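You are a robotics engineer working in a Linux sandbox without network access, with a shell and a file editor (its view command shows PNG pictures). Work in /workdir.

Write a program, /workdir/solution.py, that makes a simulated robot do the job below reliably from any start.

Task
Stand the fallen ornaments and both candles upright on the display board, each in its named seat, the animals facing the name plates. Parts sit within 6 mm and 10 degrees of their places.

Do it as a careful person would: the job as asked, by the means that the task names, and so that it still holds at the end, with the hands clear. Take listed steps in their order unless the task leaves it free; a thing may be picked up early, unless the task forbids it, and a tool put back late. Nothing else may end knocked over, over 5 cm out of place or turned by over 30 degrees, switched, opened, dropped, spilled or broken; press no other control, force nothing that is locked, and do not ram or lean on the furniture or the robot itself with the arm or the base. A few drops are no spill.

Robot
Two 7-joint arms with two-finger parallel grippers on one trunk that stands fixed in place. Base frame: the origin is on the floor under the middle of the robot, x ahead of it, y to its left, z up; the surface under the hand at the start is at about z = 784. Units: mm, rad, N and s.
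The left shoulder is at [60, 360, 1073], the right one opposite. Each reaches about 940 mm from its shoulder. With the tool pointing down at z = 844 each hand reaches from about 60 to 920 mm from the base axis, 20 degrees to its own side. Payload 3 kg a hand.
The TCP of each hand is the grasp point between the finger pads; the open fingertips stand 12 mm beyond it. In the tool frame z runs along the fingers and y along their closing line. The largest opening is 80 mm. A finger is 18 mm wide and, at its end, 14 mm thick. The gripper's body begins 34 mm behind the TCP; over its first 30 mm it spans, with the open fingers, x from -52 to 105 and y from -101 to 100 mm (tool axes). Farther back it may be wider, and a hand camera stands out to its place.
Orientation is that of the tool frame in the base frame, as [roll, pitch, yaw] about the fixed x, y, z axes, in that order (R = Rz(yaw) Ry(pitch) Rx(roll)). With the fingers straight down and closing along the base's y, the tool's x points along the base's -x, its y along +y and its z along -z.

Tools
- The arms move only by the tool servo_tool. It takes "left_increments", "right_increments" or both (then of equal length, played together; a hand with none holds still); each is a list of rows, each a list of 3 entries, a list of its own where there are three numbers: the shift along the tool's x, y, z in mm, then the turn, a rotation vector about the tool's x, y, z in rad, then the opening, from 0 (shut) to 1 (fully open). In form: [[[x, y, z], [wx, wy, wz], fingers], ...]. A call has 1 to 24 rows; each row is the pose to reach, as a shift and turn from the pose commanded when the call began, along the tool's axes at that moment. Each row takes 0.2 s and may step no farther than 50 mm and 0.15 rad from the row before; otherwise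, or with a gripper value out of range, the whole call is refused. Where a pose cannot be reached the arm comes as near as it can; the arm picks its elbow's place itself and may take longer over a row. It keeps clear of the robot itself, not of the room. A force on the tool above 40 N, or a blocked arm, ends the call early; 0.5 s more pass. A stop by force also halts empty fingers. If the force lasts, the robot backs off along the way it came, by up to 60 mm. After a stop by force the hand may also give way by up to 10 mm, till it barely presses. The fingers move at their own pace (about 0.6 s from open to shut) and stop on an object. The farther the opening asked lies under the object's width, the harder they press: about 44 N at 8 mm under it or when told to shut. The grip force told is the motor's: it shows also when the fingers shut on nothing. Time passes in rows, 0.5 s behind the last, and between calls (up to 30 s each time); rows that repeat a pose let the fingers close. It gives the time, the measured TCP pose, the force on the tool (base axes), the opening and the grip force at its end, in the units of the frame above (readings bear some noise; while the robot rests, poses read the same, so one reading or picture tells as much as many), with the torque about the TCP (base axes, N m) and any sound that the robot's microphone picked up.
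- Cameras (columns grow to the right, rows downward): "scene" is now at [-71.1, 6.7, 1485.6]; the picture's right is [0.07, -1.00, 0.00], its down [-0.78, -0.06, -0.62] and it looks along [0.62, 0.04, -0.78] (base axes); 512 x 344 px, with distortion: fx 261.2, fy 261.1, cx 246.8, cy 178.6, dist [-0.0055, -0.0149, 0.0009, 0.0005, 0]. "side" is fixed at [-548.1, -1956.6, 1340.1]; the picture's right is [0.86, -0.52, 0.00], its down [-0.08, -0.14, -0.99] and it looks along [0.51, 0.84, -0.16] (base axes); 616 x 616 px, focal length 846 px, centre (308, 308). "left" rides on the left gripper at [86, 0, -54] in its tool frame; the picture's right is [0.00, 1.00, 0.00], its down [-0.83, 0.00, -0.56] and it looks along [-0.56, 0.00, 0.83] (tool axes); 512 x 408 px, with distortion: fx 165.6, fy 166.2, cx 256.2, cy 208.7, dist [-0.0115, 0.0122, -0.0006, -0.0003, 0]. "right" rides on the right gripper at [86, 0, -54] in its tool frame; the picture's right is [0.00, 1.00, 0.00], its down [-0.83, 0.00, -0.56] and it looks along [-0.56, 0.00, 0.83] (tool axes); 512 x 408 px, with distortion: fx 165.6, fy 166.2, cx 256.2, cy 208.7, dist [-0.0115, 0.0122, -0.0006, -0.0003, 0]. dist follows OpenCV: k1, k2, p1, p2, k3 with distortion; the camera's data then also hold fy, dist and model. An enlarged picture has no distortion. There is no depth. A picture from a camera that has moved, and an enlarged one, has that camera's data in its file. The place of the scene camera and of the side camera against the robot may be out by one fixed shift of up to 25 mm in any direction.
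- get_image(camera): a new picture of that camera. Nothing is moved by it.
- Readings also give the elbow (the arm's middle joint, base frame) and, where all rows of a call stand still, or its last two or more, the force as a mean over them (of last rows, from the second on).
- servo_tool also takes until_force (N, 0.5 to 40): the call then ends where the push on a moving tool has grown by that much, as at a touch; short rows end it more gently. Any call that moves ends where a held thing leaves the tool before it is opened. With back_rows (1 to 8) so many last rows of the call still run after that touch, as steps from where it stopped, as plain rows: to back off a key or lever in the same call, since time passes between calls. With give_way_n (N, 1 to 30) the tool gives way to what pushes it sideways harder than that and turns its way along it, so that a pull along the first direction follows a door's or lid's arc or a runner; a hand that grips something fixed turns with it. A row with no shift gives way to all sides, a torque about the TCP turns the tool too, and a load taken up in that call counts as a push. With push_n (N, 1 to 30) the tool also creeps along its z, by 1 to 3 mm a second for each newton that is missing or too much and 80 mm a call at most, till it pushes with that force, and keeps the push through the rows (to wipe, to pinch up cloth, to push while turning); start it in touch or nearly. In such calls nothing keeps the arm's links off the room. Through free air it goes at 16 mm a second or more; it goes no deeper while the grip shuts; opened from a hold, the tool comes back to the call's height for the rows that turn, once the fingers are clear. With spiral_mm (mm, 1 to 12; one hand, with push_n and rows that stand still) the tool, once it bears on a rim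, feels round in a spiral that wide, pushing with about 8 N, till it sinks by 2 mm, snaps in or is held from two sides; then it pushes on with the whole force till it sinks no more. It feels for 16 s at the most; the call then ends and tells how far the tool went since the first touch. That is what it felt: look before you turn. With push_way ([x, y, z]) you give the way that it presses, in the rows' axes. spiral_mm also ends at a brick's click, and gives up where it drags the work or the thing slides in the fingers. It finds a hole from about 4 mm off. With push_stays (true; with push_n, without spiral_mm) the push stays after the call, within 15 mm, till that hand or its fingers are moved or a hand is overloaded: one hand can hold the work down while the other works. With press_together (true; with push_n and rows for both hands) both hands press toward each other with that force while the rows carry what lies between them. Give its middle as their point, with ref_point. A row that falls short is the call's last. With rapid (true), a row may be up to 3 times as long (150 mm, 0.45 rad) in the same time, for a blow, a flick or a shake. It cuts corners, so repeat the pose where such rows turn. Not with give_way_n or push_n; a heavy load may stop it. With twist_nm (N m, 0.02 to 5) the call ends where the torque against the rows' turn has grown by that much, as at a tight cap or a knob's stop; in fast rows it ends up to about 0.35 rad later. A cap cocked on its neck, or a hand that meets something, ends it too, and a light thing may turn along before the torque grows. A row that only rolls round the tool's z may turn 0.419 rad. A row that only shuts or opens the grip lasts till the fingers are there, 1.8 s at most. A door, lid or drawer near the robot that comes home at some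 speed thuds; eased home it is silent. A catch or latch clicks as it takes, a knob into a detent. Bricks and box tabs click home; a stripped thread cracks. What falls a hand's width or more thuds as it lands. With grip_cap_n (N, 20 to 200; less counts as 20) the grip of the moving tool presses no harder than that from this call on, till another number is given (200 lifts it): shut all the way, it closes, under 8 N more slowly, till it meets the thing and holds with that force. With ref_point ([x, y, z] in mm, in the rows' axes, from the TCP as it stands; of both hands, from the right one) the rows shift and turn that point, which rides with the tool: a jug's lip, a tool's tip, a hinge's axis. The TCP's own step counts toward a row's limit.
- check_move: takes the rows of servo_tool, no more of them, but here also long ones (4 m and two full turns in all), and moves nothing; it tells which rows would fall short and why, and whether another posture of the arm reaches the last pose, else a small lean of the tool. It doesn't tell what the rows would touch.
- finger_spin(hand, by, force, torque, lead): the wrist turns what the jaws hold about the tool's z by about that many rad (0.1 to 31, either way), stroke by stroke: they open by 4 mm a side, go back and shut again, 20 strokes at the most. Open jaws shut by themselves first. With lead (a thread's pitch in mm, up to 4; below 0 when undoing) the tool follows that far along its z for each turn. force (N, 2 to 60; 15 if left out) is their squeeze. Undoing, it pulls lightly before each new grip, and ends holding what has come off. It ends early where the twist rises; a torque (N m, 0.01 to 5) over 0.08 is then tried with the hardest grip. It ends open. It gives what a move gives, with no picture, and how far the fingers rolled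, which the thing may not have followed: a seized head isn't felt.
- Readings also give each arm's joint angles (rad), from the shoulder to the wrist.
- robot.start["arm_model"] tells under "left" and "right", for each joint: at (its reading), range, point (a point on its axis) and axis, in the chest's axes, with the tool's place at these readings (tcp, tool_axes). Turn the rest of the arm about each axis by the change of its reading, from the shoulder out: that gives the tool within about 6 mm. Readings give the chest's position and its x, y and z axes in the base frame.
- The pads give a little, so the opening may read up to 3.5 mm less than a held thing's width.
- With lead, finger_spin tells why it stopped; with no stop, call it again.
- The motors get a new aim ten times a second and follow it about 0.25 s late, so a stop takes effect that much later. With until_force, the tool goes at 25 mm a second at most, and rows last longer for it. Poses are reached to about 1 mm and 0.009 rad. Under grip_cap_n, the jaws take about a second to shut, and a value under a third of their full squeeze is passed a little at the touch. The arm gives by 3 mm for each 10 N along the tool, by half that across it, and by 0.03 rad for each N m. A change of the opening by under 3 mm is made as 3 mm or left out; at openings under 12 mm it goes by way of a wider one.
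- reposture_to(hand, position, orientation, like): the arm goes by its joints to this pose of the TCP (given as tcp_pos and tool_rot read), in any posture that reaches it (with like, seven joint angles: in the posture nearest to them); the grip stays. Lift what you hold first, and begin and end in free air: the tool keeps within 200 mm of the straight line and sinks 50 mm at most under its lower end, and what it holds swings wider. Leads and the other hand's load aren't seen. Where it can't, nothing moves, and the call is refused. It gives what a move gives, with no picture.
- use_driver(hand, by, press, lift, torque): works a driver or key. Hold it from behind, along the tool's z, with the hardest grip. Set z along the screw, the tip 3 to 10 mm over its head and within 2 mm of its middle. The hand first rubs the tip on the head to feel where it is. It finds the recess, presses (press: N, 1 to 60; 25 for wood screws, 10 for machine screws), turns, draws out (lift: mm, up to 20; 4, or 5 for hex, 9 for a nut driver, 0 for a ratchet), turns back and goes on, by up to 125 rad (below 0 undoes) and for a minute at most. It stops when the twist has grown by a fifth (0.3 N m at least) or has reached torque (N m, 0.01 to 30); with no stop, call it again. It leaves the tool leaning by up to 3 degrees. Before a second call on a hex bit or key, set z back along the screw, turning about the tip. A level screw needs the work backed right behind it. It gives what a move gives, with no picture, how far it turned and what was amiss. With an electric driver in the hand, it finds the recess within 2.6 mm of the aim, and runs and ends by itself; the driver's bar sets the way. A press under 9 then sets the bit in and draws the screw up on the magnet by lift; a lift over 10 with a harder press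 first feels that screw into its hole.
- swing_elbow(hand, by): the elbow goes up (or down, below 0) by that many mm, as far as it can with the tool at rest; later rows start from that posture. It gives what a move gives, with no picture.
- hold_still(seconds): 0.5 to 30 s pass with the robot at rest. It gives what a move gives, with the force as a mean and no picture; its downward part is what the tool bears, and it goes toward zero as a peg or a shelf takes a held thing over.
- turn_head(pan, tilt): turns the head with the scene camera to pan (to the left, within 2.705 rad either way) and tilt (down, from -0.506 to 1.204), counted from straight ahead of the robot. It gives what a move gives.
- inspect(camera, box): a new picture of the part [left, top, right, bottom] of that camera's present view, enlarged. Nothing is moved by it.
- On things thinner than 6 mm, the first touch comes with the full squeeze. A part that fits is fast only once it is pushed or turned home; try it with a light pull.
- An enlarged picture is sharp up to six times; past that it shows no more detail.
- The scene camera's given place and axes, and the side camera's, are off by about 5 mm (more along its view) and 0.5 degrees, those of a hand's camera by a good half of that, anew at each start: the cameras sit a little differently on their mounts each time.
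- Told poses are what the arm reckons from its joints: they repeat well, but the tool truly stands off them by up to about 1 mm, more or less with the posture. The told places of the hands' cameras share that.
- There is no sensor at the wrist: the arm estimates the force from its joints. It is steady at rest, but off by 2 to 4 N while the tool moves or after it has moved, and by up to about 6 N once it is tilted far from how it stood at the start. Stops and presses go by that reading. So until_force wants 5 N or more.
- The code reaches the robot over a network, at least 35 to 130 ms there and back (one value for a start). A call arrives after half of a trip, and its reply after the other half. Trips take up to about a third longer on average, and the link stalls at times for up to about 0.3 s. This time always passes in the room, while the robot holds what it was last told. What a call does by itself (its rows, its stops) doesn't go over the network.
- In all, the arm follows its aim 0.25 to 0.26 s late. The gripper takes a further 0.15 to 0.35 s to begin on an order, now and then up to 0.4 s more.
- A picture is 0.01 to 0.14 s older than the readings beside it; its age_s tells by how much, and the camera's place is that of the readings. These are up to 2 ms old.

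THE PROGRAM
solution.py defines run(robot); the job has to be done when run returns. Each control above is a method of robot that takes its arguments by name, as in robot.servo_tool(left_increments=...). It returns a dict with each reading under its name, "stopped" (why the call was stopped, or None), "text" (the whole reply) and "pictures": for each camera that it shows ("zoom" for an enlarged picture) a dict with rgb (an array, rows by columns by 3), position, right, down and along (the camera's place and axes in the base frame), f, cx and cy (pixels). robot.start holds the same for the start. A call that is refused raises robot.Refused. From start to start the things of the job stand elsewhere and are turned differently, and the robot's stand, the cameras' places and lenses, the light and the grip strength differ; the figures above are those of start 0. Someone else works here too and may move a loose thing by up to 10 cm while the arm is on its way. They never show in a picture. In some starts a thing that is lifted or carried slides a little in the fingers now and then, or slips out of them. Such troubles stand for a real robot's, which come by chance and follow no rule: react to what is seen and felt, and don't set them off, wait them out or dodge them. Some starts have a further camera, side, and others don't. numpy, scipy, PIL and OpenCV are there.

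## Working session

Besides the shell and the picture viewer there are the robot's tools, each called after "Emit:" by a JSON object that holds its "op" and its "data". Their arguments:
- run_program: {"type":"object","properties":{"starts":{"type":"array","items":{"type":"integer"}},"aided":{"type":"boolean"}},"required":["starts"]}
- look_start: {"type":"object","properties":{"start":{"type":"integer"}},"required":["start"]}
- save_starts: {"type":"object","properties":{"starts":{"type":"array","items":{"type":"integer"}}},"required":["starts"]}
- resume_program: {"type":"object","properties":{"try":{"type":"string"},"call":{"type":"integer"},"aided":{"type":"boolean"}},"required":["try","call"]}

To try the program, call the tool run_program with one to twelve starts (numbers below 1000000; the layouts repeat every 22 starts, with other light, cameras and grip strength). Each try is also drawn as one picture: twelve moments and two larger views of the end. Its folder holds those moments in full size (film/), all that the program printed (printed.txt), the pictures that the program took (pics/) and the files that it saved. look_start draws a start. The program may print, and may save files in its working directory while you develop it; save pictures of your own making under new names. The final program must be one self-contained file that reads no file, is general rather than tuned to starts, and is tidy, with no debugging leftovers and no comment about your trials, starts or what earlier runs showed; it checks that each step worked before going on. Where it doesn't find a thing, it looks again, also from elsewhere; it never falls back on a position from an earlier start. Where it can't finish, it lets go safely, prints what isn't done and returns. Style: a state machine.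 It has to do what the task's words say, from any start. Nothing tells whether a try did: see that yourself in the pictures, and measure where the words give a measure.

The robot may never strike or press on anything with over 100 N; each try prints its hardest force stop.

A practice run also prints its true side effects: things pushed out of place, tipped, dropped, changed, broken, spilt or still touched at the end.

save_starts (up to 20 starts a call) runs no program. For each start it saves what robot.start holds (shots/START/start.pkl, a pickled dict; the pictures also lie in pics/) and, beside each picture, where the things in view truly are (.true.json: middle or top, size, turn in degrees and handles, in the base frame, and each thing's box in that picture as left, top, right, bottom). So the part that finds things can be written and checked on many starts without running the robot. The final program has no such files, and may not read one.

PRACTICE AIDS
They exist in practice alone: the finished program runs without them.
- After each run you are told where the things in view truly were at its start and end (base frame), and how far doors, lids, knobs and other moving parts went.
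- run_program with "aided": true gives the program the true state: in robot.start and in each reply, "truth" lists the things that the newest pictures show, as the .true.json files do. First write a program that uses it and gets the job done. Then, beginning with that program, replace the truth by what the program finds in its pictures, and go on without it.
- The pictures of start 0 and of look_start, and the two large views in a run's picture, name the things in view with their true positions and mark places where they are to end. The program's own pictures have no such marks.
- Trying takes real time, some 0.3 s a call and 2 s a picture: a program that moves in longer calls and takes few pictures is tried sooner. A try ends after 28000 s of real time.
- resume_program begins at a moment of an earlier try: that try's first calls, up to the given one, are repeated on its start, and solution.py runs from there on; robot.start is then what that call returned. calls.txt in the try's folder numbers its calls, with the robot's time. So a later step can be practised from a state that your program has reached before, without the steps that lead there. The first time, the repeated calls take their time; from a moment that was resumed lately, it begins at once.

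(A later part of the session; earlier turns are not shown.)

```bash
cd /workdir; for k in 7 9 10 11 12 14 15 16 17 18 19 20; do echo "== $k"; grep  "plan pot" runs/030_start$k/log.txt | tr -s ' ' | cut -c1-120 | uniq; done; tools/lg 030_start12 300 345 170
```

```text
== 7
 plan pot right shift cost 1.3 [ 681. -162. 836. 177. 35. 166.] at [-19. 0. 64.] lean 120 w 72
 plan pot left pass cost 9.9 [ 665. -214. 840. 179. 37. 165.] at [-19. 0. 64.] lean 120 w 72
 plan pot left pass_on cost 4.8 [385. 18. 972. 0. 80. -90.] at [19. -0. 64.] lean 80 w 71
 plan pot right place cost 2.6 [ 529. -251. 858. -180. -80. 90.] None
== 9
 plan pot right shift cost 1.3 [ 682. -162. 836. 178. 36. 165.] at [-19. 0. 64.] lean 120 w 72
 plan pot left pass cost 9.7 [ 665. -214. 837. 180. 36. 166.] at [-19. 0. 64.] lean 120 w 72
 plan pot left pass_on cost 4.8 [385. 18. 972. 0. 80. -90.] at [19. -0. 64.] lean 80 w 71
 plan pot right place cost 2.6 [ 530. -251. 858. 180. -80. 90.] None
== 10
 plan pot right shift cost 1.4 [ 681. -163. 836. 177. 36. 165.] at [-19. 0. 64.] lean 120 w 72
 plan pot left pass cost 10.7 [ 657. -201. 837. 179. 26. 166.] at [-19. 0. 54.] lean 110 w 69
 plan pot left pass_on cost 4.7 [385. 20. 965. -0. 85. -90.] at [19. -0. 64.] lean 80 w 71
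 plan pot right place cost 2.5 [ 530. -251. 859. 180. -80. 90.] None
== 11
 plan pot right shift cost 1.3 [ 682. -161. 836. 178. 36. 166.] at [-19. 0. 64.] lean 120 w 72
 plan pot left pass cost 9.8 [ 667. -213. 837. 178. 36. 165.] at [-19. 0. 64.] lean 120 w 72
 plan pot left pass_on cost 4.8 [385. 18. 972. 0. 80. -90.] at [19. -0. 64.] lean 80 w 71
 plan pot right place cost 2.6 [ 529. -251. 858. -180. -80. 90.] None
== 12
 plan pot right shift cost 1.2 [ 680. -313. 838. 180. 36. 166.] at [-19. 0. 64.] lean 120 w 72
 plan pot right shift cost 2.2 [ 666. -354. 837. 179. 36. 165.] at [-19. 0. 64.] lean 120 w 72
 plan pot right lay cost 15.3 [ 661. -385. 837. -180. 36. 166.] at [-19. 0. 64.] lean 120 w 72
 plan pot right place cost 1.1 [304. 142. 840. 179. 40. 45.] None
 plan pot left pass cost 10.9 [ 303. 142. 837. -179. 36. 44.] at [-19. 0. 64.] lean 120 w 72
 plan pot left pass_on cost 8.0 [369. 11. 964. 72. 24. 21.] at [19. -0. 64.] lean 80 w 71
 plan pot right place cost 2.5 [ 529. -401. 858. 180. -80. 90.] None
== 14
 plan pot right shift cost 1.4 [ 681. -163. 838. 180. 35. 166.] at [-19. 0. 64.] lean 120 w 72
 plan pot left pass cost 9.9 [ 665. -214. 839. 179. 37. 165.] at [-19. 0. 64.] lean 120 w 72
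 plan pot left pass_on cost 4.9 [385. 18. 971. 0. 80. -90.] at [19. -0. 64.] lean 80 w 71
 plan pot right place cost 2.6 [ 529. -251. 858. 180. -80. 90.] None
== 15
 plan pot right shift cost 4.2 [ 662. -160. 835. 180. 15. 167.] at [-19. 0. 44.] lean 100 w 66
 plan pot left pass cost 9.8 [ 678. -213. 836. 180. 36. 167.] at [-19. 0. 64.] lean 120 w 72
 plan pot left pass_on cost 4.8 [385. 17. 972. 0. 80. -90.] at [19. -0. 64.] lean 80 w 71
 plan pot right place cost 2.6 [ 531. -252. 857. 180. -80. 90.] None
== 16
 plan pot right shift cost 1.5 [ 680. -163. 838. 180. 36. 166.] at [-19. 0. 64.] lean 120 w 72
 plan pot left pass cost 9.7 [ 667. -213. 838. 180. 36. 166.] at [-19. 0. 64.] lean 120 w 72
 plan pot left pass_on cost 4.7 [385. 17. 972. 0. 80. -90.] at [19. -0. 64.] lean 80 w 71
 plan pot right place cost 2.6 [ 529. -251. 859. 180. -80. 90.] None
== 17
 plan pot right shift cost 1.3 [ 680. -164. 839. 179. 35. 166.] at [-19. 0. 64.] lean 120 w 72
 plan pot left pass cost 9.6 [ 665. -214. 837. 179. 35. 166.] at [-19. 0. 64.] lean 120 w 72
 plan pot left pass_on cost 4.8 [385. 18. 972. 0. 80. -90.] at [19. -0. 64.] lean 80 w 71
 plan pot right place cost 2.6 [ 529. -251. 857. 180. -80. 90.] None
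== 18
 plan pot right shift cost 1.2 [ 681. -213. 836. 178. 36. 166.] at [-19. 0. 64.] lean 120 w 72
 plan pot left pass cost 10.1 [ 666. -266. 840. 179. 37. 165.] at [-19. 0. 64.] lean 120 w 72
 plan pot left pass_on cost 4.7 [385. 17. 972. 0. 80. -90.] at [19. -0. 64.] lean 80 w 71
 plan pot right place cost 2.5 [ 529. -301. 858. 180. -80. 90.] None
== 19
 plan pot right shift cost 1.4 [ 682. -113. 837. 178. 36. 165.] at [-19. 0. 64.] lean 120 w 72
 plan pot left pass cost 9.7 [ 667. -162. 836. 178. 36. 166.] at [-19. 0. 64.] lean 120 w 72
 plan pot left pass_on cost 4.9 [385. 18. 971. 0. 80. -90.] at [19. -0. 64.] lean 80 w 71
 plan pot right place cost 2.6 [ 529. -201. 859. 180. -80. 90.] None
== 20
 plan pot right shift cost 1.2 [ 681. -312. 838. 180. 36. 166.] at [-19. 0. 64.] lean 120 w 72
 plan pot right shift cost 2.1 [ 667. -354. 837. 179. 36. 165.] at [-19. 0. 64.] lean 120 w 72
 plan pot right lay cost 15.4 [ 662. -384. 837. -180. 36. 166.] at [-19. 0. 64.] lean 120 w 72
 plan pot right place cost 1.1 [303. 141. 837. 179. 37. 45.] None
 plan pot left pass cost 10.9 [ 303. 140. 837. -179. 36. 46.] at [-19. 0. 64.] lean 120 w 72
 plan pot left pass_on cost 8.0 [369. 10. 964. 72. 24. 21.] at [19. -0. 64.] lean 80 w 71
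 plan pot left pass_on cost 9.5 [369. 10. 964. 72. 24. 21.] at [19. -0. 64.] lean 80 w 71
 plan pot left pass_on cost 11.0 [369. 10. 964. 72. 24. 21.] at [19. -0. 64.] lean 80 w 71
 plan pot right place cost 1.4 [358. 12. 847. 180. -80. -60.] None
 plan pot right place cost 1.2 [358. 12. 847. 180. -80. -60.] None
 grip off [-0.6 -0.4 -0.7 -0. -0.2 0.2] force [-0.2, 1.6, 1.3]
 grip 70.4 72.2 32.7 [-1.0, 1.0, 1.8]
lift pot call 626 view 180 t 1013 real 1358
route pot call 630 view 180 t 1023 real 1370
 plan pot right place cost 1.1 [304. 142. 840. 179. 40. 45.] None
place pot call 630 view 180 t 1023 real 1371
 watch (np.float64(7.0), array([315., -96., 71.])) 0.5s
 load pot [181, 182] [0.83 0.44] moved [-0.3 0.7 1.3 -1.8 3.8 -1.3] err[111.2 54.7 -60.8] tilt 84/84 yaw -123/136.0 w 70.4 3.4s
 load pot [183, 184] [0.77 0.48] moved [ 0.3 0.1 -0.3 -0.2 -0.2 -0.1] err[110. 49.1 -68. ] tilt 80/80 yaw -129/134.0 w 70.4 2.7s
 lower -2.7 [ 2.3 0. 1.6 -0.1 -0.1 0.3] [1.8, 0.1, -4.3]
 load pot [185, 186] [0.73 0.55] moved [-1.6 -0.4 0.8 2.1 3.4 0.4] err[112.7 49.9 -61.5] tilt 84/84 yaw -139/133.0 w 70.4 3.3s
 stop 655 servo_tool right stopped in row 12 (right hand): the arm was blocked (hand on something [327.5 167.3 887.6] [1.6 1.9 0.7]
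 TROUBLE stopped in row 12 (right hand): the arm was blocked (hand on something outside); the commanded pose is now the measured one
recover pot call 655 view 187 t 1065 real 1434
 TROUBLE the right hand fell short
recover pot call 661 view 187 t 1075 real 1441
 TROUBLE the right hand fell short
recover pot call 666 view 187 t 1082 real 1447
survey pot call 667 view 187 t 1085 real 1449
 panda SEAT; rhino SEAT; lion SEAT; spray SEAT; candle SEAT; candle SEAT; tiger SEAT; pot [318. 156. 815.]
choose call 676 view 188 t 1104 real 1464
 locate pot [189, 188] [0.87 0.25] moved [1.33 0.87] err[113.5 49.8 -61.1] tilt 84/84 yaw -147/133.0
 plan pot left pass cost 10.9 [ 303. 142. 837. -179. 36. 44.] at [-19. 0. 64.] lean 120 w 72
pick pot call 681 view 190 t 1111 real 1476
 locate pot [190, 189, 188] [0.92 0.44 0.04] moved [2.06 1.43] err[114.5 51.6 -61.2] tilt 83/84 yaw -139/133.0
 grip off [ 0. -0.4 0.1 -0.2 -0.1 -0.1] force [-1.5, 1.0, 1.7]
 grip 70.1 72.2 33.2 [-1.6, 2.4, 2.4]
lift pot call 686 view 191 t 1123 real 1484
route pot call 687 view 191 t 1125 real 1486
 plan pot left pass_on cost 8.0 [369. 11. 964. 72. 24. 21.] at [19. -0. 64.] lean 80 w 71
pass_on pot call 687 view 191 t 1125 real 1487
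 load pot [191, 192] [0.71 0.52] moved [-1.9 -0.7 0.4 -0.6 1.5 0.1] err[109.1 80.9 -24.6] tilt 60/60 yaw -33/-119.0 w 70.1 1.8s
 grip off [ 0.2 0.8 0.2 -0.4 0.2 0. ] force [-0.1, -1.1, -1.0]
 grip 69.9 71.1 33.2 [-0.3, -0.7, -0.8]
 hop astray left [ 1.8 0.52 -0.82 3. -2.44 1.97 -3.17] [ 1.41 0.36 -0.58 3.03 -2.68 2.1 -3.37]
 hop astray left [ 1.8 0.52 -0.82 3. -2.44 1.97 -3.17] [ 1.41 0.36 -0.58 3.03 -2.68 2.1 -3.37]
 hop astray left [ 1.55 0.33 -0.7 2.98 -2.09 1.88 -2.76] [ 1.41 0.36 -0.58 3.03 -2.68 2.1 -3.37]
 hop astray left [ 1.05 -0.06 -0.46 2.92 -1.38 1.7 -1.92] [ 1.41 0.36 -0.58 3.03 -2.68 2.1 -3.37]
 hop astray left [ 0.05 -0.85 0.01 2.82 0.03 1.34 -0.26] [ 1.41 0.36 -0.58 3.03 -2.68 2.1 -3.37]
route pot call 716 view 193 t 1172 real 1548
 plan pot right place cost 2.5 [ 529. -401. 858. 180. -80. 90.] None
place pot call 716 view 193 t 1172 real 1548
 watch (np.float64(7.6), array([160., 296., 71.])) 0.3s
 load pot [194, 195] [0.67 0.88] moved [-1.3 0.2 -3.7 0.5 -0.7 0.3] err[ 40.5 -51.6 -123.6] tilt 1/1 yaw -90/180.0 w 69.9 2.8s
```

```bash
cd /workdir; cat > /tmp/j.py <<'E'
for run in sys.argv[1:]:
    d=load_rec(run); V=d['views']
    for i,r in enumerate(V):
        if r['tag'] in('pass_on pot','pick pot') and (r['tag'][1]=='i' or r['cam']=='right'): print(run[4:],i,r['tag'],r['hands']['left'][2],r['hands']['right'][2])
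a=Cell(FakeRobot(0)).hands['left'].arm; print(a.low,a.high)
E
tools/run.sh /tmp/j.py 030_start7 030_start11 030_start12 030_start18 030_start19 030_start20 | tr -s ' '; grep -n "" runs/030_start20/calls.txt | sed -n 680,690p | cut -c1-260
```

```text
start7 28 pick pot [-0.21 -1.01 -0.02 2.85 -0.02 1.3 -0.22] [ 1.26 0.59 -0.83 2.29 0.36 -0.03 0.51]
start7 160 pick pot [ 0.96 0.81 -0.21 1.5 -0.64 0.36 1.15] [-0.2 -1. -0.03 2.85 -0.03 1.3 -0.21]
start7 161 pass_on pot [ 0.3 0.2 0.08 2.67 1.98 1.62 -2.89] [ 0.19 0.26 -0.02 2.69 1.78 1.72 0.19]
start11 28 pick pot [-0.2 -1. -0.03 2.85 -0.03 1.3 -0.2 ] [ 1.27 0.6 -0.83 2.28 0.39 -0.03 0.48]
start11 149 pick pot [ 0.94 0.82 -0.18 1.48 -0.62 0.4 1.12] [-0.21 -1.01 -0.03 2.85 -0.02 1.3 -0.21]
start11 150 pass_on pot [ 0.27 0.2 0.11 2.67 1.98 1.62 -2.9 ] [ 0.19 0.27 -0.01 2.69 1.77 1.72 0.18]
start12 29 pick pot [-0.19 -1. -0.04 2.85 -0.03 1.3 -0.2 ] [ 0.8 0.43 -0.55 2.4 0.6 -0.21 -0.02]
start12 145 pick pot [-0.21 -1.01 -0.03 2.85 -0.02 1.3 -0.21] [ 0.5 0.35 -0.33 2.47 0.55 -0.28 -0.1 ]
start12 179 pick pot [-0.2 -1. -0.03 2.85 -0.03 1.3 -0.21] [ 0.44 0.34 -0.33 2.49 0.48 -0.28 -0.11]
start12 190 pick pot [ 0.44 -0.11 -0.07 2.73 0.69 0.96 -2.53] [-0.2 -1. -0.03 2.85 -0.02 1.3 -0.21]
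start12 191 pass_on pot [ 2.53 1.38 -1.07 2.82 -2.38 1.49 -3.08] [ 0.21 0.46 0.06 2.01 1.03 1.79 -0.47]
start18 29 pick pot [-0.21 -1.01 -0.02 2.85 -0.02 1.29 -0.22] [ 1.16 0.55 -0.75 2.32 0.65 -0.09 0.16]
start18 170 pick pot [ 0.99 0.95 -0.2 1.25 -0.51 0.5 1.06] [-0.2 -1.01 -0.03 2.85 -0.02 1.29 -0.21]
start18 171 pass_on pot [ 0.27 0.2 0.12 2.66 1.98 1.62 -2.89] [ 0.2 0.26 -0.02 2.69 1.77 1.72 0.18]
start19 129 pick pot [-0.21 -1.01 -0.02 2.85 -0.02 1.29 -0.22] [ 1.34 0.64 -0.87 2.22 0.17 0.04 0.77]
start19 165 pick pot [ 0.92 0.73 -0.22 1.65 -0.69 0.33 1.17] [-0.21 -1. -0.03 2.85 -0.02 1.3 -0.21]
start19 166 pass_on pot [ 0.36 0.2 0.03 2.67 1.98 1.63 -2.89] [ 0.19 0.26 -0.02 2.7 1.78 1.72 0.19]
start20 132 pick pot [-0.21 -1.01 -0.03 2.85 -0.02 1.29 -0.21] [ 0.77 0.43 -0.47 2.36 0.86 -0.2 -0.26]
start20 153 pick pot [-0.2 -1.01 -0.03 2.85 -0.02 1.29 -0.21] [ 0.52 0.36 -0.32 2.45 0.65 -0.28 -0.18]
start20 190 pick pot [-0.2 -1.01 -0.03 2.85 -0.03 1.29 -0.21] [ 0.44 0.34 -0.33 2.49 0.48 -0.28 -0.1 ]
start20 203 pick pot [ 0.41 -0.12 -0.04 2.74 0.72 0.95 -2.52] [-0.2 -1.01 -0.03 2.85 -0.02 1.3 -0.21]
start20 204 pass_on pot [ 2.55 1.4 -1.07 2.81 -2.37 1.47 -3.06] [ 0.2 0.46 0.06 2. 1.03 1.79 -0.47]
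[-2.86 -1.73 -2.86 0.64 -2.86 -0.58 -3.65] [2.86 1.73 2.86 3.04 2.86 3.12 2.08]
680:680 1079.6 s servo_tool
681:681 1080.3 s servo_tool
682:682 1081.1 s servo_tool
683:683 1081.9 s servo_tool
684:684 1083.4 s servo_tool
685:685 1084.2 s servo_tool
686:686 1084.9 s servo_tool
687:687 1085.7 s servo_tool
688:688 1087.1 s servo_tool
689:689 1087.9 s servo_tool
690:690 1088.6 s servo_tool
```

```bash
cd /workdir; ls runs/030_start12/film runs/030_start12/pics | head -30; tools/run.sh dev/view.py 030_start12 181 182 185 186 187:pot 188:pot 191 192 && echo ok; sed -n 13,27p src/36_room.py
```

```text
runs/030_start12/film:
00_0s.png
01_38s.png
02_89s.png
03_135s.png
04_192s.png
05_270s.png
06_441s.png
07_606s.png
08_748s.png
09_878s.png
10_1080s.png
11_1218s.png

runs/030_start12/pics:
000_left.json
000_left.png
000_right.json
000_right.png
000_scene.json
000_scene.png
000_side.json
000_side.png
001_zoom.json
001_zoom.png
006_zoom.json
006_zoom.png
009_zoom.json
009_zoom.png
013_zoom.json
ok
TABLE_TOP = (((-340, -380), (417, 385)), ((-340, 0), (-20, 520)))
FURNITURE = (
    ((-333, -369, -800), (417, 1200, -BOARD_THICKNESS)),                      # table
    ((412, -1500, -800), (700, 1500, 1500)),                                  # wall
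    ((-28, 377, -20), (417, 513, 1500)),                                      # pillar
    ((-90, 505, -20), (417, 1200, 1500)),                                     # other people's things
    ((200, -1500, -800), (417, -495, -40)),                                   # dresser
    ((355, -1500, -40), (417, -495, 1500)),                                   # mirror
    ((220, -1500, 140), (417, -510, 1500)))                                   # curtain
BOARD_BOX = ((*-BOARD_HALF, -BOARD_THICKNESS), (*BOARD_HALF, 0))
BEHIND_BOARD = ((70, -480, -20), (417, 385, 205))
FRESHENER = Shape.strung(np.array([0, 0, 20, 46]), np.array([0, 0, 185, 46]))
ROBOT_STAND = ((-400, -500, 0), (170, 500, 742))                              # in the base frame
```

View /workdir/viz/m.png

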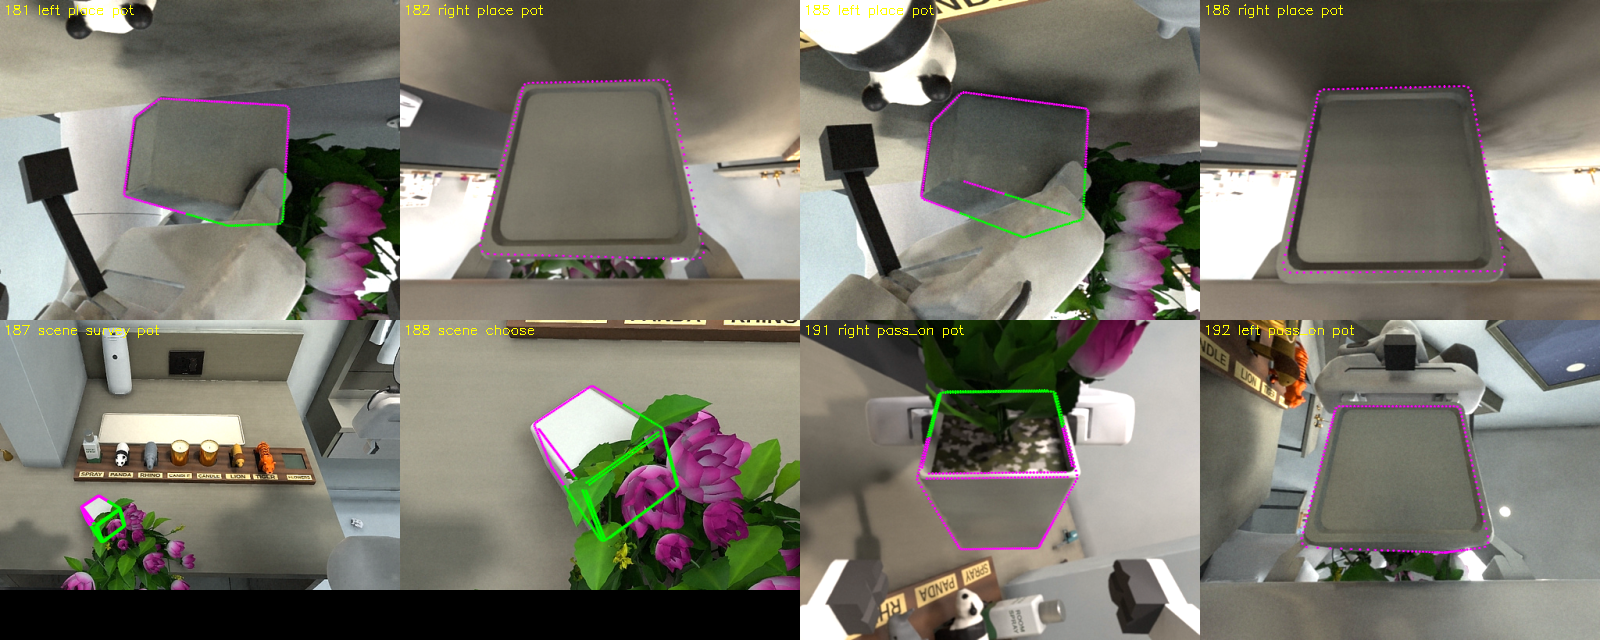

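View /workdir/runs/030_start12/film/10_1080s.png

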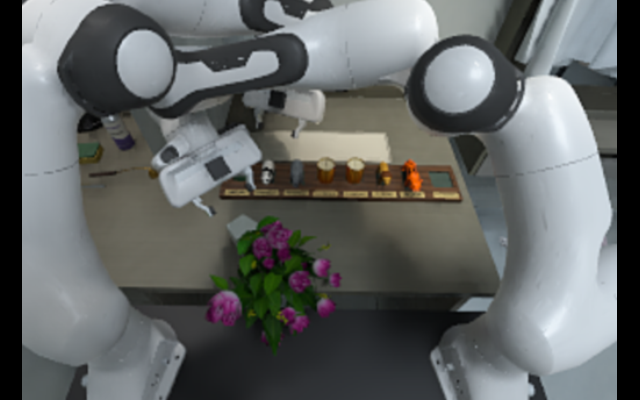

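```bash
cd /workdir; cat > /tmp/pp.py <<'E'
for run,i in (('030_start20',204),('030_start18',171)):
    d=load_rec(run); r=d['views'][i]; c=cell_at(d,i); t=[t for t in c.things if t.name=='pot'][0]; g=c.hands['left']; k=c.hands['right']
    grasp=Grasp(inverse(r['hands']['left'][4])@r['hands']['left'][0],72.2); obstacles=c.obstacles(without=t)
    print(run,six(grasp.tool))
    seatings=[(cost,plan_seating(k,t,o),o) for cost,o in partners(t.shape,grasp)[:4]]
    for cost,re,o in seatings: print(' partner',round(cost,1),re and round(re.cost,1),six(o.tool))
    other=seatings[0][2]
    frames,costs=meeting_poses(g,grasp,other,True); base=costs.copy()
    c1=crowding(obstacles.ball_gap(move_balls(frames,t.shape.balls)),15,35)
    giving,taking=approaches(frames@grasp.tool),approaches(frames@other.tool)
    g1,g2=clearance(obstacles,giving,grasp.opening),clearance(obstacles,taking,other.opening)
    c3=[h.arm.postures(w[:,-1]) for h,w in((g,giving),(k,taking))]
    tot=base+c1+crowding(np.minimum(g1,g2),15,35)+(c3[0][1].min(1)+c3[1][1].min(1))*.7
    for n in np.argsort(tot)[:7]:
        q=c3[0][0][n,c3[0][1][n].argmin()]; tools,links=g.arm.outline(q[None])
        print('  ',six(giving[n,-1]).round(),round(tot[n],1),'base',round(base[n],1),c1[n].round(1),g1[n].round(),g2[n].round(),c3[0][1][n].min().round(1),c3[1][1][n].min().round(1),'links',obstacles.ball_gap(links).round(),'load',g.arm.load_gap(tools,links,grasp.carried(t.shape)).round(),q)
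E
tools/run.sh /tmp/pp.py | tr -s ' '
```

```text
030_start20 [-19.24 0. 64.89 -0. 60. -0. ]
 partner 2.7 3.1 [ 19.01 -0. 63.91 180. 80. -0. ]
 partner 2.7 2.6 [ 19.01 -0. 63.91 180. -80. 180. ]
 partner 3.9 2.6 [ 19.01 -0. 53.91 180. -80. 180. ]
 partner 3.9 3.1 [ 19.01 -0. 53.91 180. 80. -0. ]
 [385. 18. 972. 0. 80. -90.] 3.2 base 0.8 0.0 35.0 18.0 0.8 0.8 links [18.] load [108.] [ 0.32 0.2 0.07 2.67 1.98 1.63 -2.89]
 [381. 18. 971. 73. 59. -19.] 4.0 base 2.0 0.0 27.0 34.0 1.1 1.2 links [16.] load [133.] [ 0.33 0.21 0.05 2.63 1.88 1.62 -3.38]
 [369. 10. 964. 72. 24. 21.] 8.3 base 3.9 0.0 26.0 27.0 3.1 2.5 links [100.] load [131.] [ 2.53 1.36 -1.07 2.82 -2.39 1.5 -3.09]
 [390. 17. 972. 98. 29. -43.] 9.2 base 3.9 0.0 17.0 20.0 2.4 2.9 links [-57.] load [95.] [ 2.22 -1.4 -1.76 2.28 0.01 1.04 -2.85]
 [379. 18. 969. 84. 29. -12.] 10.0 base 3.2 0.0 22.0 21.0 4.2 4.1 links [-6.] load [167.] [ 1.99 -1.57 -1.76 2.7 0.63 0.24 -3.42]
 [405. 18. 892. 0. 80. -90.] inf base 0.0 0.1 -24.0 -38.0 0.8 0.8 links [2.] load [115.] [ 0.22 0.5 0.12 2.51 1.91 1.65 -3.03]
 [405. 19. 884. 0. 55. -90.] inf base 0.5 0.1 -107.0 15.0 0.8 0.7 links [-26.] load [71.] [ 0.1 0.86 0.2 2.31 1.78 2.03 -3.2 ]
030_start18 [-18.36 0. 64.37 -0. 60. -0. ]
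 partner 2.7 3.1 [ 19.01 -0. 63.91 180. 80. -0. ]
 partner 2.7 2.7 [ 19.01 -0. 63.91 180. -80. 180. ]
 partner 3.9 2.7 [ 19.01 -0. 53.91 180. -80. 180. ]
 partner 3.9 3.1 [ 19.01 -0. 53.91 180. 80. -0. ]
 [369. 10. 964. 72. 24. 21.] 8.3 base 3.9 0.0 26.0 29.0 3.1 2.5 links [100.] load [131.] [ 2.53 1.36 -1.07 2.82 -2.39 1.5 -3.09]
 [391. 17. 972. 98. 29. -43.] 8.8 base 3.9 0.0 42.0 20.0 2.4 2.9 links [-41.] load [95.] [ 2.22 -1.4 -1.76 2.28 0.01 1.04 -2.85]
 [405. 19. 884. 0. 55. -90.] inf base 0.5 0.1 -107.0 1.0 0.8 0.7 links [-57.] load [70.] [ 0.1 0.86 0.2 2.31 1.78 2.03 -3.2 ]
 [405. 17. 892. 0. 80. -90.] inf base 0.0 0.1 -24.0 -38.0 0.8 0.8 links [35.] load [114.] [ 0.22 0.5 0.12 2.51 1.91 1.64 -3.03]
 [398. 13. 897. 114. 57. 28.] inf base 1.7 0.0 15.0 -102.0 1.5 4.0 links [150.] load [176.] [ 0.5 0.2 0.02 2.64 2.15 1.16 -3.42]
 [406. 19. 884. 45. 45. -54.] inf base 1.7 0.1 -91.0 -3.0 3.8 1.6 links [-55.] load [-42.] [ 1.63 1.64 -0.86 2.24 -2.4 2.74 -2.21]
 [399. 17. 888. 84. 29. -12.] inf base 2.4 0.1 -25.0 -28.0 inf inf links [52.] load [142.] [ 0.46 0.48 -0.11 2.46 1.81 1.66 -3.57]
```

```bash
cd /workdir; grep -n "TROUBLE" runs/030_start{15,16}/log.txt | cut -c1-150; tools/lg 030_start16 252 275 210; tools/lg 030_start16 326 345 210
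```

```text
runs/030_start15/log.txt:60:   TROUBLE there was no way on for the lion
runs/030_start16/log.txt:77:   TROUBLE the spray slipped out of the left hand
runs/030_start16/log.txt:217:   TROUBLE the candle does not go into its seat
runs/030_start16/log.txt:265:   TROUBLE the rhino slipped out of the right hand
shift pot call 547 view 179 t 833 real 1267
recover pot call 552 view 179 t 844 real 1280
survey pot call 552 view 179 t 844 real 1280
 panda SEAT; rhino [672. -42. 808.]; lion SEAT; spray SEAT; candle SEAT; candle SEAT; tiger [852. -52. 801.]; pot [ 646. -207. 816.]
choose call 555 view 180 t 848 real 1284
 locate rhino [181, 180] [0.86 0.49] moved [0.35 1. ] err[ 0.7 0.4 -0.4] tilt 120/119 yaw -172/-172.0
 plan rhino right pass cost 10.2 [ 665. -41. 809. 170. 3. -173.] at [19. 1. 26.] lean 110 w 56
pick rhino call 559 view 182 t 854 real 1291
 locate rhino [182, 181, 180] [0.86 0.85 0.51] moved [0.38 0.74] err[ 0.7 0.2 -0.1] tilt 119/119 yaw -171/-172.0
 grip off [ 0.4 0.5 -0.3 -0.1 0.3 0.1] force [-1.2, -1.0, -2.4]
 grip 54.6 56.4 33.0 [-1.4, -1.0, -2.2]
lift rhino call 566 view 183 t 869 real 1302
 stop 567 servo_tool right stopped in row 5 (right hand): the held thing left the tool; the comma [667.2 -40.5 847.8] [-0.4 0.3 8.5]
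 TROUBLE the rhino slipped out of the right hand
recover rhino call 568 view 183 t 872 real 1305
survey rhino call 569 view 183 t 874 real 1307
 panda SEAT; rhino [663. 4. 820.]; lion SEAT; spray SEAT; candle SEAT; candle SEAT; tiger [852. -52. 801.]; pot [ 646. -207. 816.]
choose call 574 view 185 t 879 real 1319
 locate rhino [186, 185] [0.93 0.64] moved [ 18.7 145.76] err[ 1.4 0.1 -0.7] tilt 145/146 yaw 149/149.0
 locate tiger [188, 187] [0.83 0.56] moved [1.1 0.47] err[-0.6 0. -1.3] tilt 87/87 yaw 171/171.0
 plan tiger right pass cost 11.9 [853. -45. 803. 177. 21. 170.] at [ 8. 3. 37.] lean 90 w 28
pick tiger call 586 view 189 t 904 real 1351
 locate tiger [189, 188, 187] [0.86 0.78 0.56] moved [1.53 0.62] err[-0.9 -0.3 0.1] tilt 88/87 yaw 171/171.0
 grip off [-0.9 0.9 -0.5 -0.2 0.1 -0.2] force [-1.6, -0.5, 1.4]
verify pot call 705 view 218 t 1109 real 1606
 locate pot [216, 217] [0.55 0.81] moved [0.8 0.68] err[ 40.5 -50. -122.7] tilt 0/0 yaw -90/179.0
 sits True [-0.1 0.1 0.1 0.1 0.3 0.2] err[ 40.5 -50. -122.5] tilt 0/0 yaw -90/179.0
survey pot call 705 view 218 t 1109 real 1607
 panda SEAT; rhino [679. 6. 812.]; lion SEAT; spray SEAT; candle SEAT; candle SEAT; tiger SEAT; pot SEAT
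choose call 713 view 220 t 1121 real 1618
 locate rhino [221, 220] [0.94 0.65] moved [0.98 0.07] err[ 1.2 0.8 -0.9] tilt 146/146 yaw 149/149.0
finish rhino call 718 view 222 t 1127 real 1624
end 721 222 1134.0 1628.16157412529 214.941639267
```

```bash
cd /workdir; cat > /tmp/pr.py <<'E'
d=load_rec('030_start16'); c=cell_at(d,221); t=[t for t in c.things if t.name=='rhino'][0]
vs=[d['view'](i) for i in (221,220)]
for v in vs: v.camera.cell=c
locate(c,t,vs); print(six(t.pose),t.shape.lowest(t.pose),c.ground(t.centre))
for rough in (False,True):
    grasps,frames,ways,costs=pick_options(c,t,rough); print(len(costs),np.isfinite(costs).sum())
    for n in np.argsort(costs)[:8]: print('  ',round(costs[n],1),apply(grasps[n].tool,(0,0,12)).round(),round(grasps[n].lean),round(grasps[n].width),six(ways[n,-1]).round(),len(partners(t.shape,grasps[n])),grasps[n].headroom.round())
for p in (WAYS_TO_SEAT,LAY,SHIFT):
    r=plan_pick(c,t,p); print(p,r and (r.hand.name,r.purpose,r.cost))
E
tools/run.sh /tmp/pr.py | tr -s ' '; tools/run.sh dev/view.py 030_start16 220:rhino 221:rhino 186:rhino 183:rhino && echo ok
```

```text
[682.51 -13.13 833.03 145.67 -2.34 148.82] 785.8023867520438 785.5940195331798
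0 0
0 0
('seat', 'stand', 'pass') None
('lay',) None
('shift',) None
ok
```

View /workdir/viz/m.png

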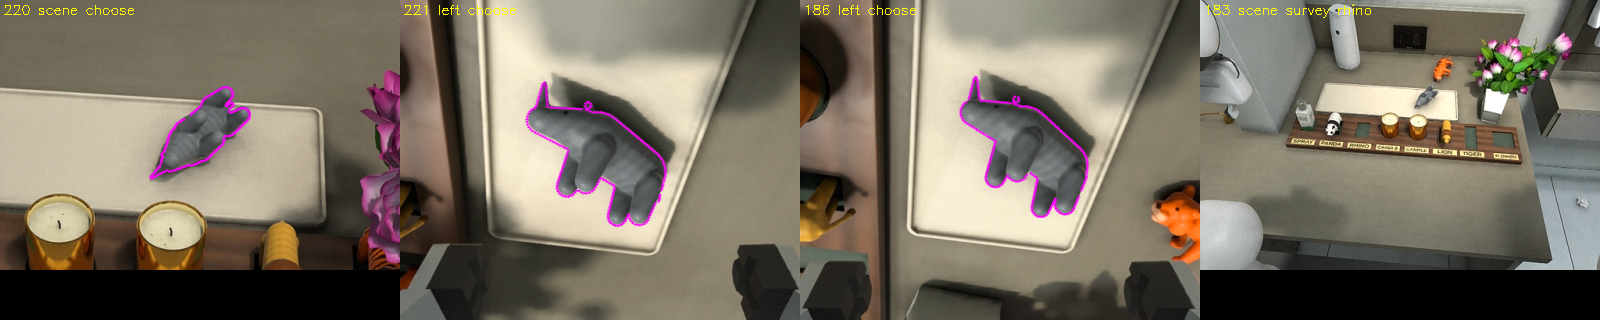

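```bash
cd /workdir; tools/lg 030_start15 38 80 190; echo ==11; tools/lg 030_start11 140 156 190;  grep -n "321 " runs/030_start11/log.txt | cut -c1-200; echo ==12; tools/lg 030_start12 78 96 190
```

```text
 locate panda [42, 43] [0.77 0.75] moved [1.03 1.42] err[1.2 1.3 0.3] tilt 0/0 yaw -180/180.0
 sits True [ 0.1 -0.6 2. -0.4 0.7 -0.1] err[1.2 1.4 0.2] tilt 1/0 yaw -180/180.0
survey panda call 120 view 44 t 182 real 287
 panda SEAT; rhino [677. -43. 806.]; lion [677. 305. 800.]; spray [678. 192. 803.]; candle [803. 109. 816.]; candle [808. 223. 810.]; tiger [862. 10. 801.]; pot [ 661. -156. 817.]
choose call 125 view 45 t 191 real 295
 locate rhino [46, 45] [0.85 0.66] moved [4.28 0.95] err[ 1.9 -1.2 -1.5] tilt 119/119 yaw -171/-172.0
 locate lion [48, 47] [0.79 0.4 ] moved [6.08 1.26] err[ 0.2 0.1 -2.9] tilt 85/85 yaw 6/6.0
 plan lion left pass cost 13.1 [ 664. 307. 803. -175. -10. 5.] at [-1. -3. 37.] lean 90 w 26
pick lion call 136 view 49 t 210 real 335
 locate lion [49, 48, 47] [0.82 0.77 0.4 ] moved [0.56 1.14] err[-0.3 -0.1 -2.7] tilt 86/85 yaw 6/6.0
 grip off [-0.2 0. 0.3 0.1 0.1 0.3] force [2.0, -1.0, 2.2]
 grip 25.4 25.6 20.8 [2.3, 0.4, 2.3]
lift lion call 143 view 50 t 230 real 354
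route lion call 144 view 50 t 232 real 356
 plan lion left pass_on cost 3.1 [ 416. -6. 883. -137. -21. 141.] at [24. 0. 38.] lean 30 w 31
pass_on lion call 144 view 50 t 232 real 357
 load lion [50, 51] [0.48 0.68] moved [-0.9 1.2 -3.4 1.9 0.4 -0.1] err[ 1.6 0.7 -1. ] tilt 48/48 yaw 148/148.0 w 25.4 0.9s
route lion call 157 view 52 t 254 real 385
abandon lion call 157 view 52 t 254 real 386
 TROUBLE there was no way on for the lion
recover lion call 161 view 52 t 264 real 398
survey lion call 161 view 52 t 264 real 398
 panda SEAT; rhino [673. -43. 807.]; lion [391. -11. 804.]; spray [678. 192. 803.]; candle [803. 109. 816.]; candle [808. 223. 810.]; tiger [862. 10. 801.]; pot [ 661. -156. 817.]
choose call 167 view 55 t 269 real 407
 locate rhino [56, 55] [0.85 0.68] moved [0.16 0.61] err[ 1.8 -1.2 -1.6] tilt 119/119 yaw -171/-172.0
 locate lion [58, 57] [0.91 0.74] moved [5.11 1.34] err[ 1.6 -0.4 -0.8] tilt 114/113 yaw 135/134.0
 plan lion left pass cost 13.5 [395. -19. 799. 176. 1. 134.] at [ 1. -3. 36.] lean 110 w 26
pick lion call 175 view 59 t 284 real 432
 locate lion [59, 58, 57] [0.82 0.8 0.82] moved [0.96 0.73] err[ 0.9 -0.6 -0.1] tilt 113/113 yaw 135/134.0
 grip off [ 0.9 -0.2 0.1 -0.1 -0.1 -0.1] force [2.2, 0.4, 2.3]
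 grip 24.0 25.6 20.6 [2.5, -0.3, 2.7]
lift lion call 183 view 60 t 304 real 452
route lion call 184 view 60 t 305 real 455
 plan lion left pass_on cost 2.8 [ 378. 6. 915. -155. 19. 145.] at [-18. 0. 35.] lean 40 w 29
pass_on lion call 184 view 60 t 305 real 458
 load lion [60, 61] [0.78 0.79] moved [ 0.9 0.1 -1.5 -0.5 -0.6 0.1] err[0.6 0.5 0.7] tilt 87/87 yaw 141/141.0 w 24.0 0.5s
route lion call 196 view 62 t 323 real 482
 plan lion left pass_on cost 2.7 [ 378. 7. 914. -155. 19. 145.] at [-20. 0. 37.] lean 40 w 29
pass_on lion call 196 view 62 t 323 real 485
 load lion [62, 63] [0.78 0.79] moved [-0.1 0.2 0.2 -0.2 -0. 0.1] err[1. 0.8 0.4] tilt 87/88 yaw 141/141.0 w 24.0 0.6s
==11
 plan spray left place cost 1.0 [ 529. 357. 866. -180. -40. 90.] None
place spray call 297 view 92 t 470 real 682
 watch (np.float64(11.2), array([ 161., -277., 105.])) 0.2s
 load spray [93, 94] [0.92 0.68] moved [ 1.7 0.2 0.4 -0.2 0.4 -0.2] err[-0.2 1.2 0.4] tilt 0/0 yaw -0/0.0 w 34.8 0.5s
 load spray [95, 96] [0.92 0.89] moved [-0.3 0. 0.8 0.2 0.8 0.3] err[-0. 1.9 -0.3] tilt 1/0 yaw -0/0.0 w 34.8 0.5s
 load spray [97, 98] [0.9 0.91] moved [-0. -0.5 0.8 0.1 0.2 0. ] err[-0.6 2.2 -0.6] tilt 0/1 yaw 0/0.0 w 34.8 0.6s
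 lower 0.7 [ 0.5 0.4 -0.6 -0.1 0.1 0.2] [2.6, -0.8, 2.6]
 load spray [99, 100] [0.63 0.75] moved [-0.2 0.4 0.5 0. 0. 0.1] err[ 0.3 1.9 -0.7] tilt 0/1 yaw -0/0.0 w 34.8 0.5s
 sits True [ 0.7 0.4 0.2 0.2 0.1 -0.3] err[ 0.3 1.9 -0.7] tilt 0/1 yaw -0/0.0
 stop 321 servo_tool left stopped in row 1 (left hand): the force on the tool passed its limit a [529.6 355. 868. ] [ 3.1 -2. 1.4]
verify spray call 324 view 103 t 497 real 724
 locate spray [101, 102] [0.84 0.96] moved [2.35 0.27] err[0.6 1.1 0.8] tilt 0/0 yaw -0/0.0
 sits True [ 1. -1.5 0.5 -0. -0. -0.2] err[ 0.5 1.2 -0.5] tilt 0/0 yaw -0/0.0
survey spray call 324 view 103 t 497 real 727
 panda SEAT; rhino SEAT; lion SEAT; spray SEAT; candle [803. 241. 810.]; candle [815. 67. 817.]; tiger [863. -47. 802.]; pot [ 646. -208. 816.]
151:      stop 321 servo_tool left stopped in row 1 (left hand): the force on the tool passed its limit a [529.6 355.  868. ] [ 3.1 -2.   1.4]
==12
 locate lion [62, 61] [0.81 0.44] moved [5.3 0.6] err[ 0.1 0.3 -1.8] tilt 86/85 yaw 6/6.0
 plan lion right pass cost 13.5 [ 664. 158. 804. -176. -11. 5.] at [-1. -3. 37.] lean 90 w 26
pick lion call 184 view 63 t 284 real 451
 locate lion [63, 62, 61] [0.86 0.57 0.45] moved [1.77 1.38] err[-1.6 0.5 -1.7] tilt 87/85 yaw 6/6.0
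 grip off [ 0.3 0.4 -0.1 -0.4 -0.1 -0. ] force [-0.4, -0.1, -0.1]
 grip 25.1 25.6 32.8 [-0.2, 0.1, 0.2]
lift lion call 196 view 64 t 322 real 483
route lion call 197 view 64 t 324 real 485
 plan lion right pass_on cost 3.1 [ 374. 5. 966. -160. -11. -32.] at [24. 0. 38.] lean 30 w 31
pass_on lion call 197 view 64 t 324 real 487
 TROUBLE no clear way for the left hand
recover lion call 200 view 64 t 331 real 496
lift lion call 200 view 64 t 331 real 496
route lion call 200 view 64 t 331 real 496
 plan lion right pass_on cost 4.5 [ 374. 5. 966. -160. -11. -32.] at [24. 0. 38.] lean 30 w 31
pass_on lion call 200 view 64 t 331 real 497
 load lion [64, 65] [0.55 0.69] moved [ 6.5 -0. 0.2 3.1 3.2 2.8] err[-0.7 0.2 -0. ] tilt 67/67 yaw -32/-32.0 w 24.2 1.3s
route lion call 211 view 66 t 351 real 524
 plan lion right pass_on cost 4.5 [ 371. 8. 965. -162. -7. -39.] at [25. 0. 41.] lean 20 w 32
```

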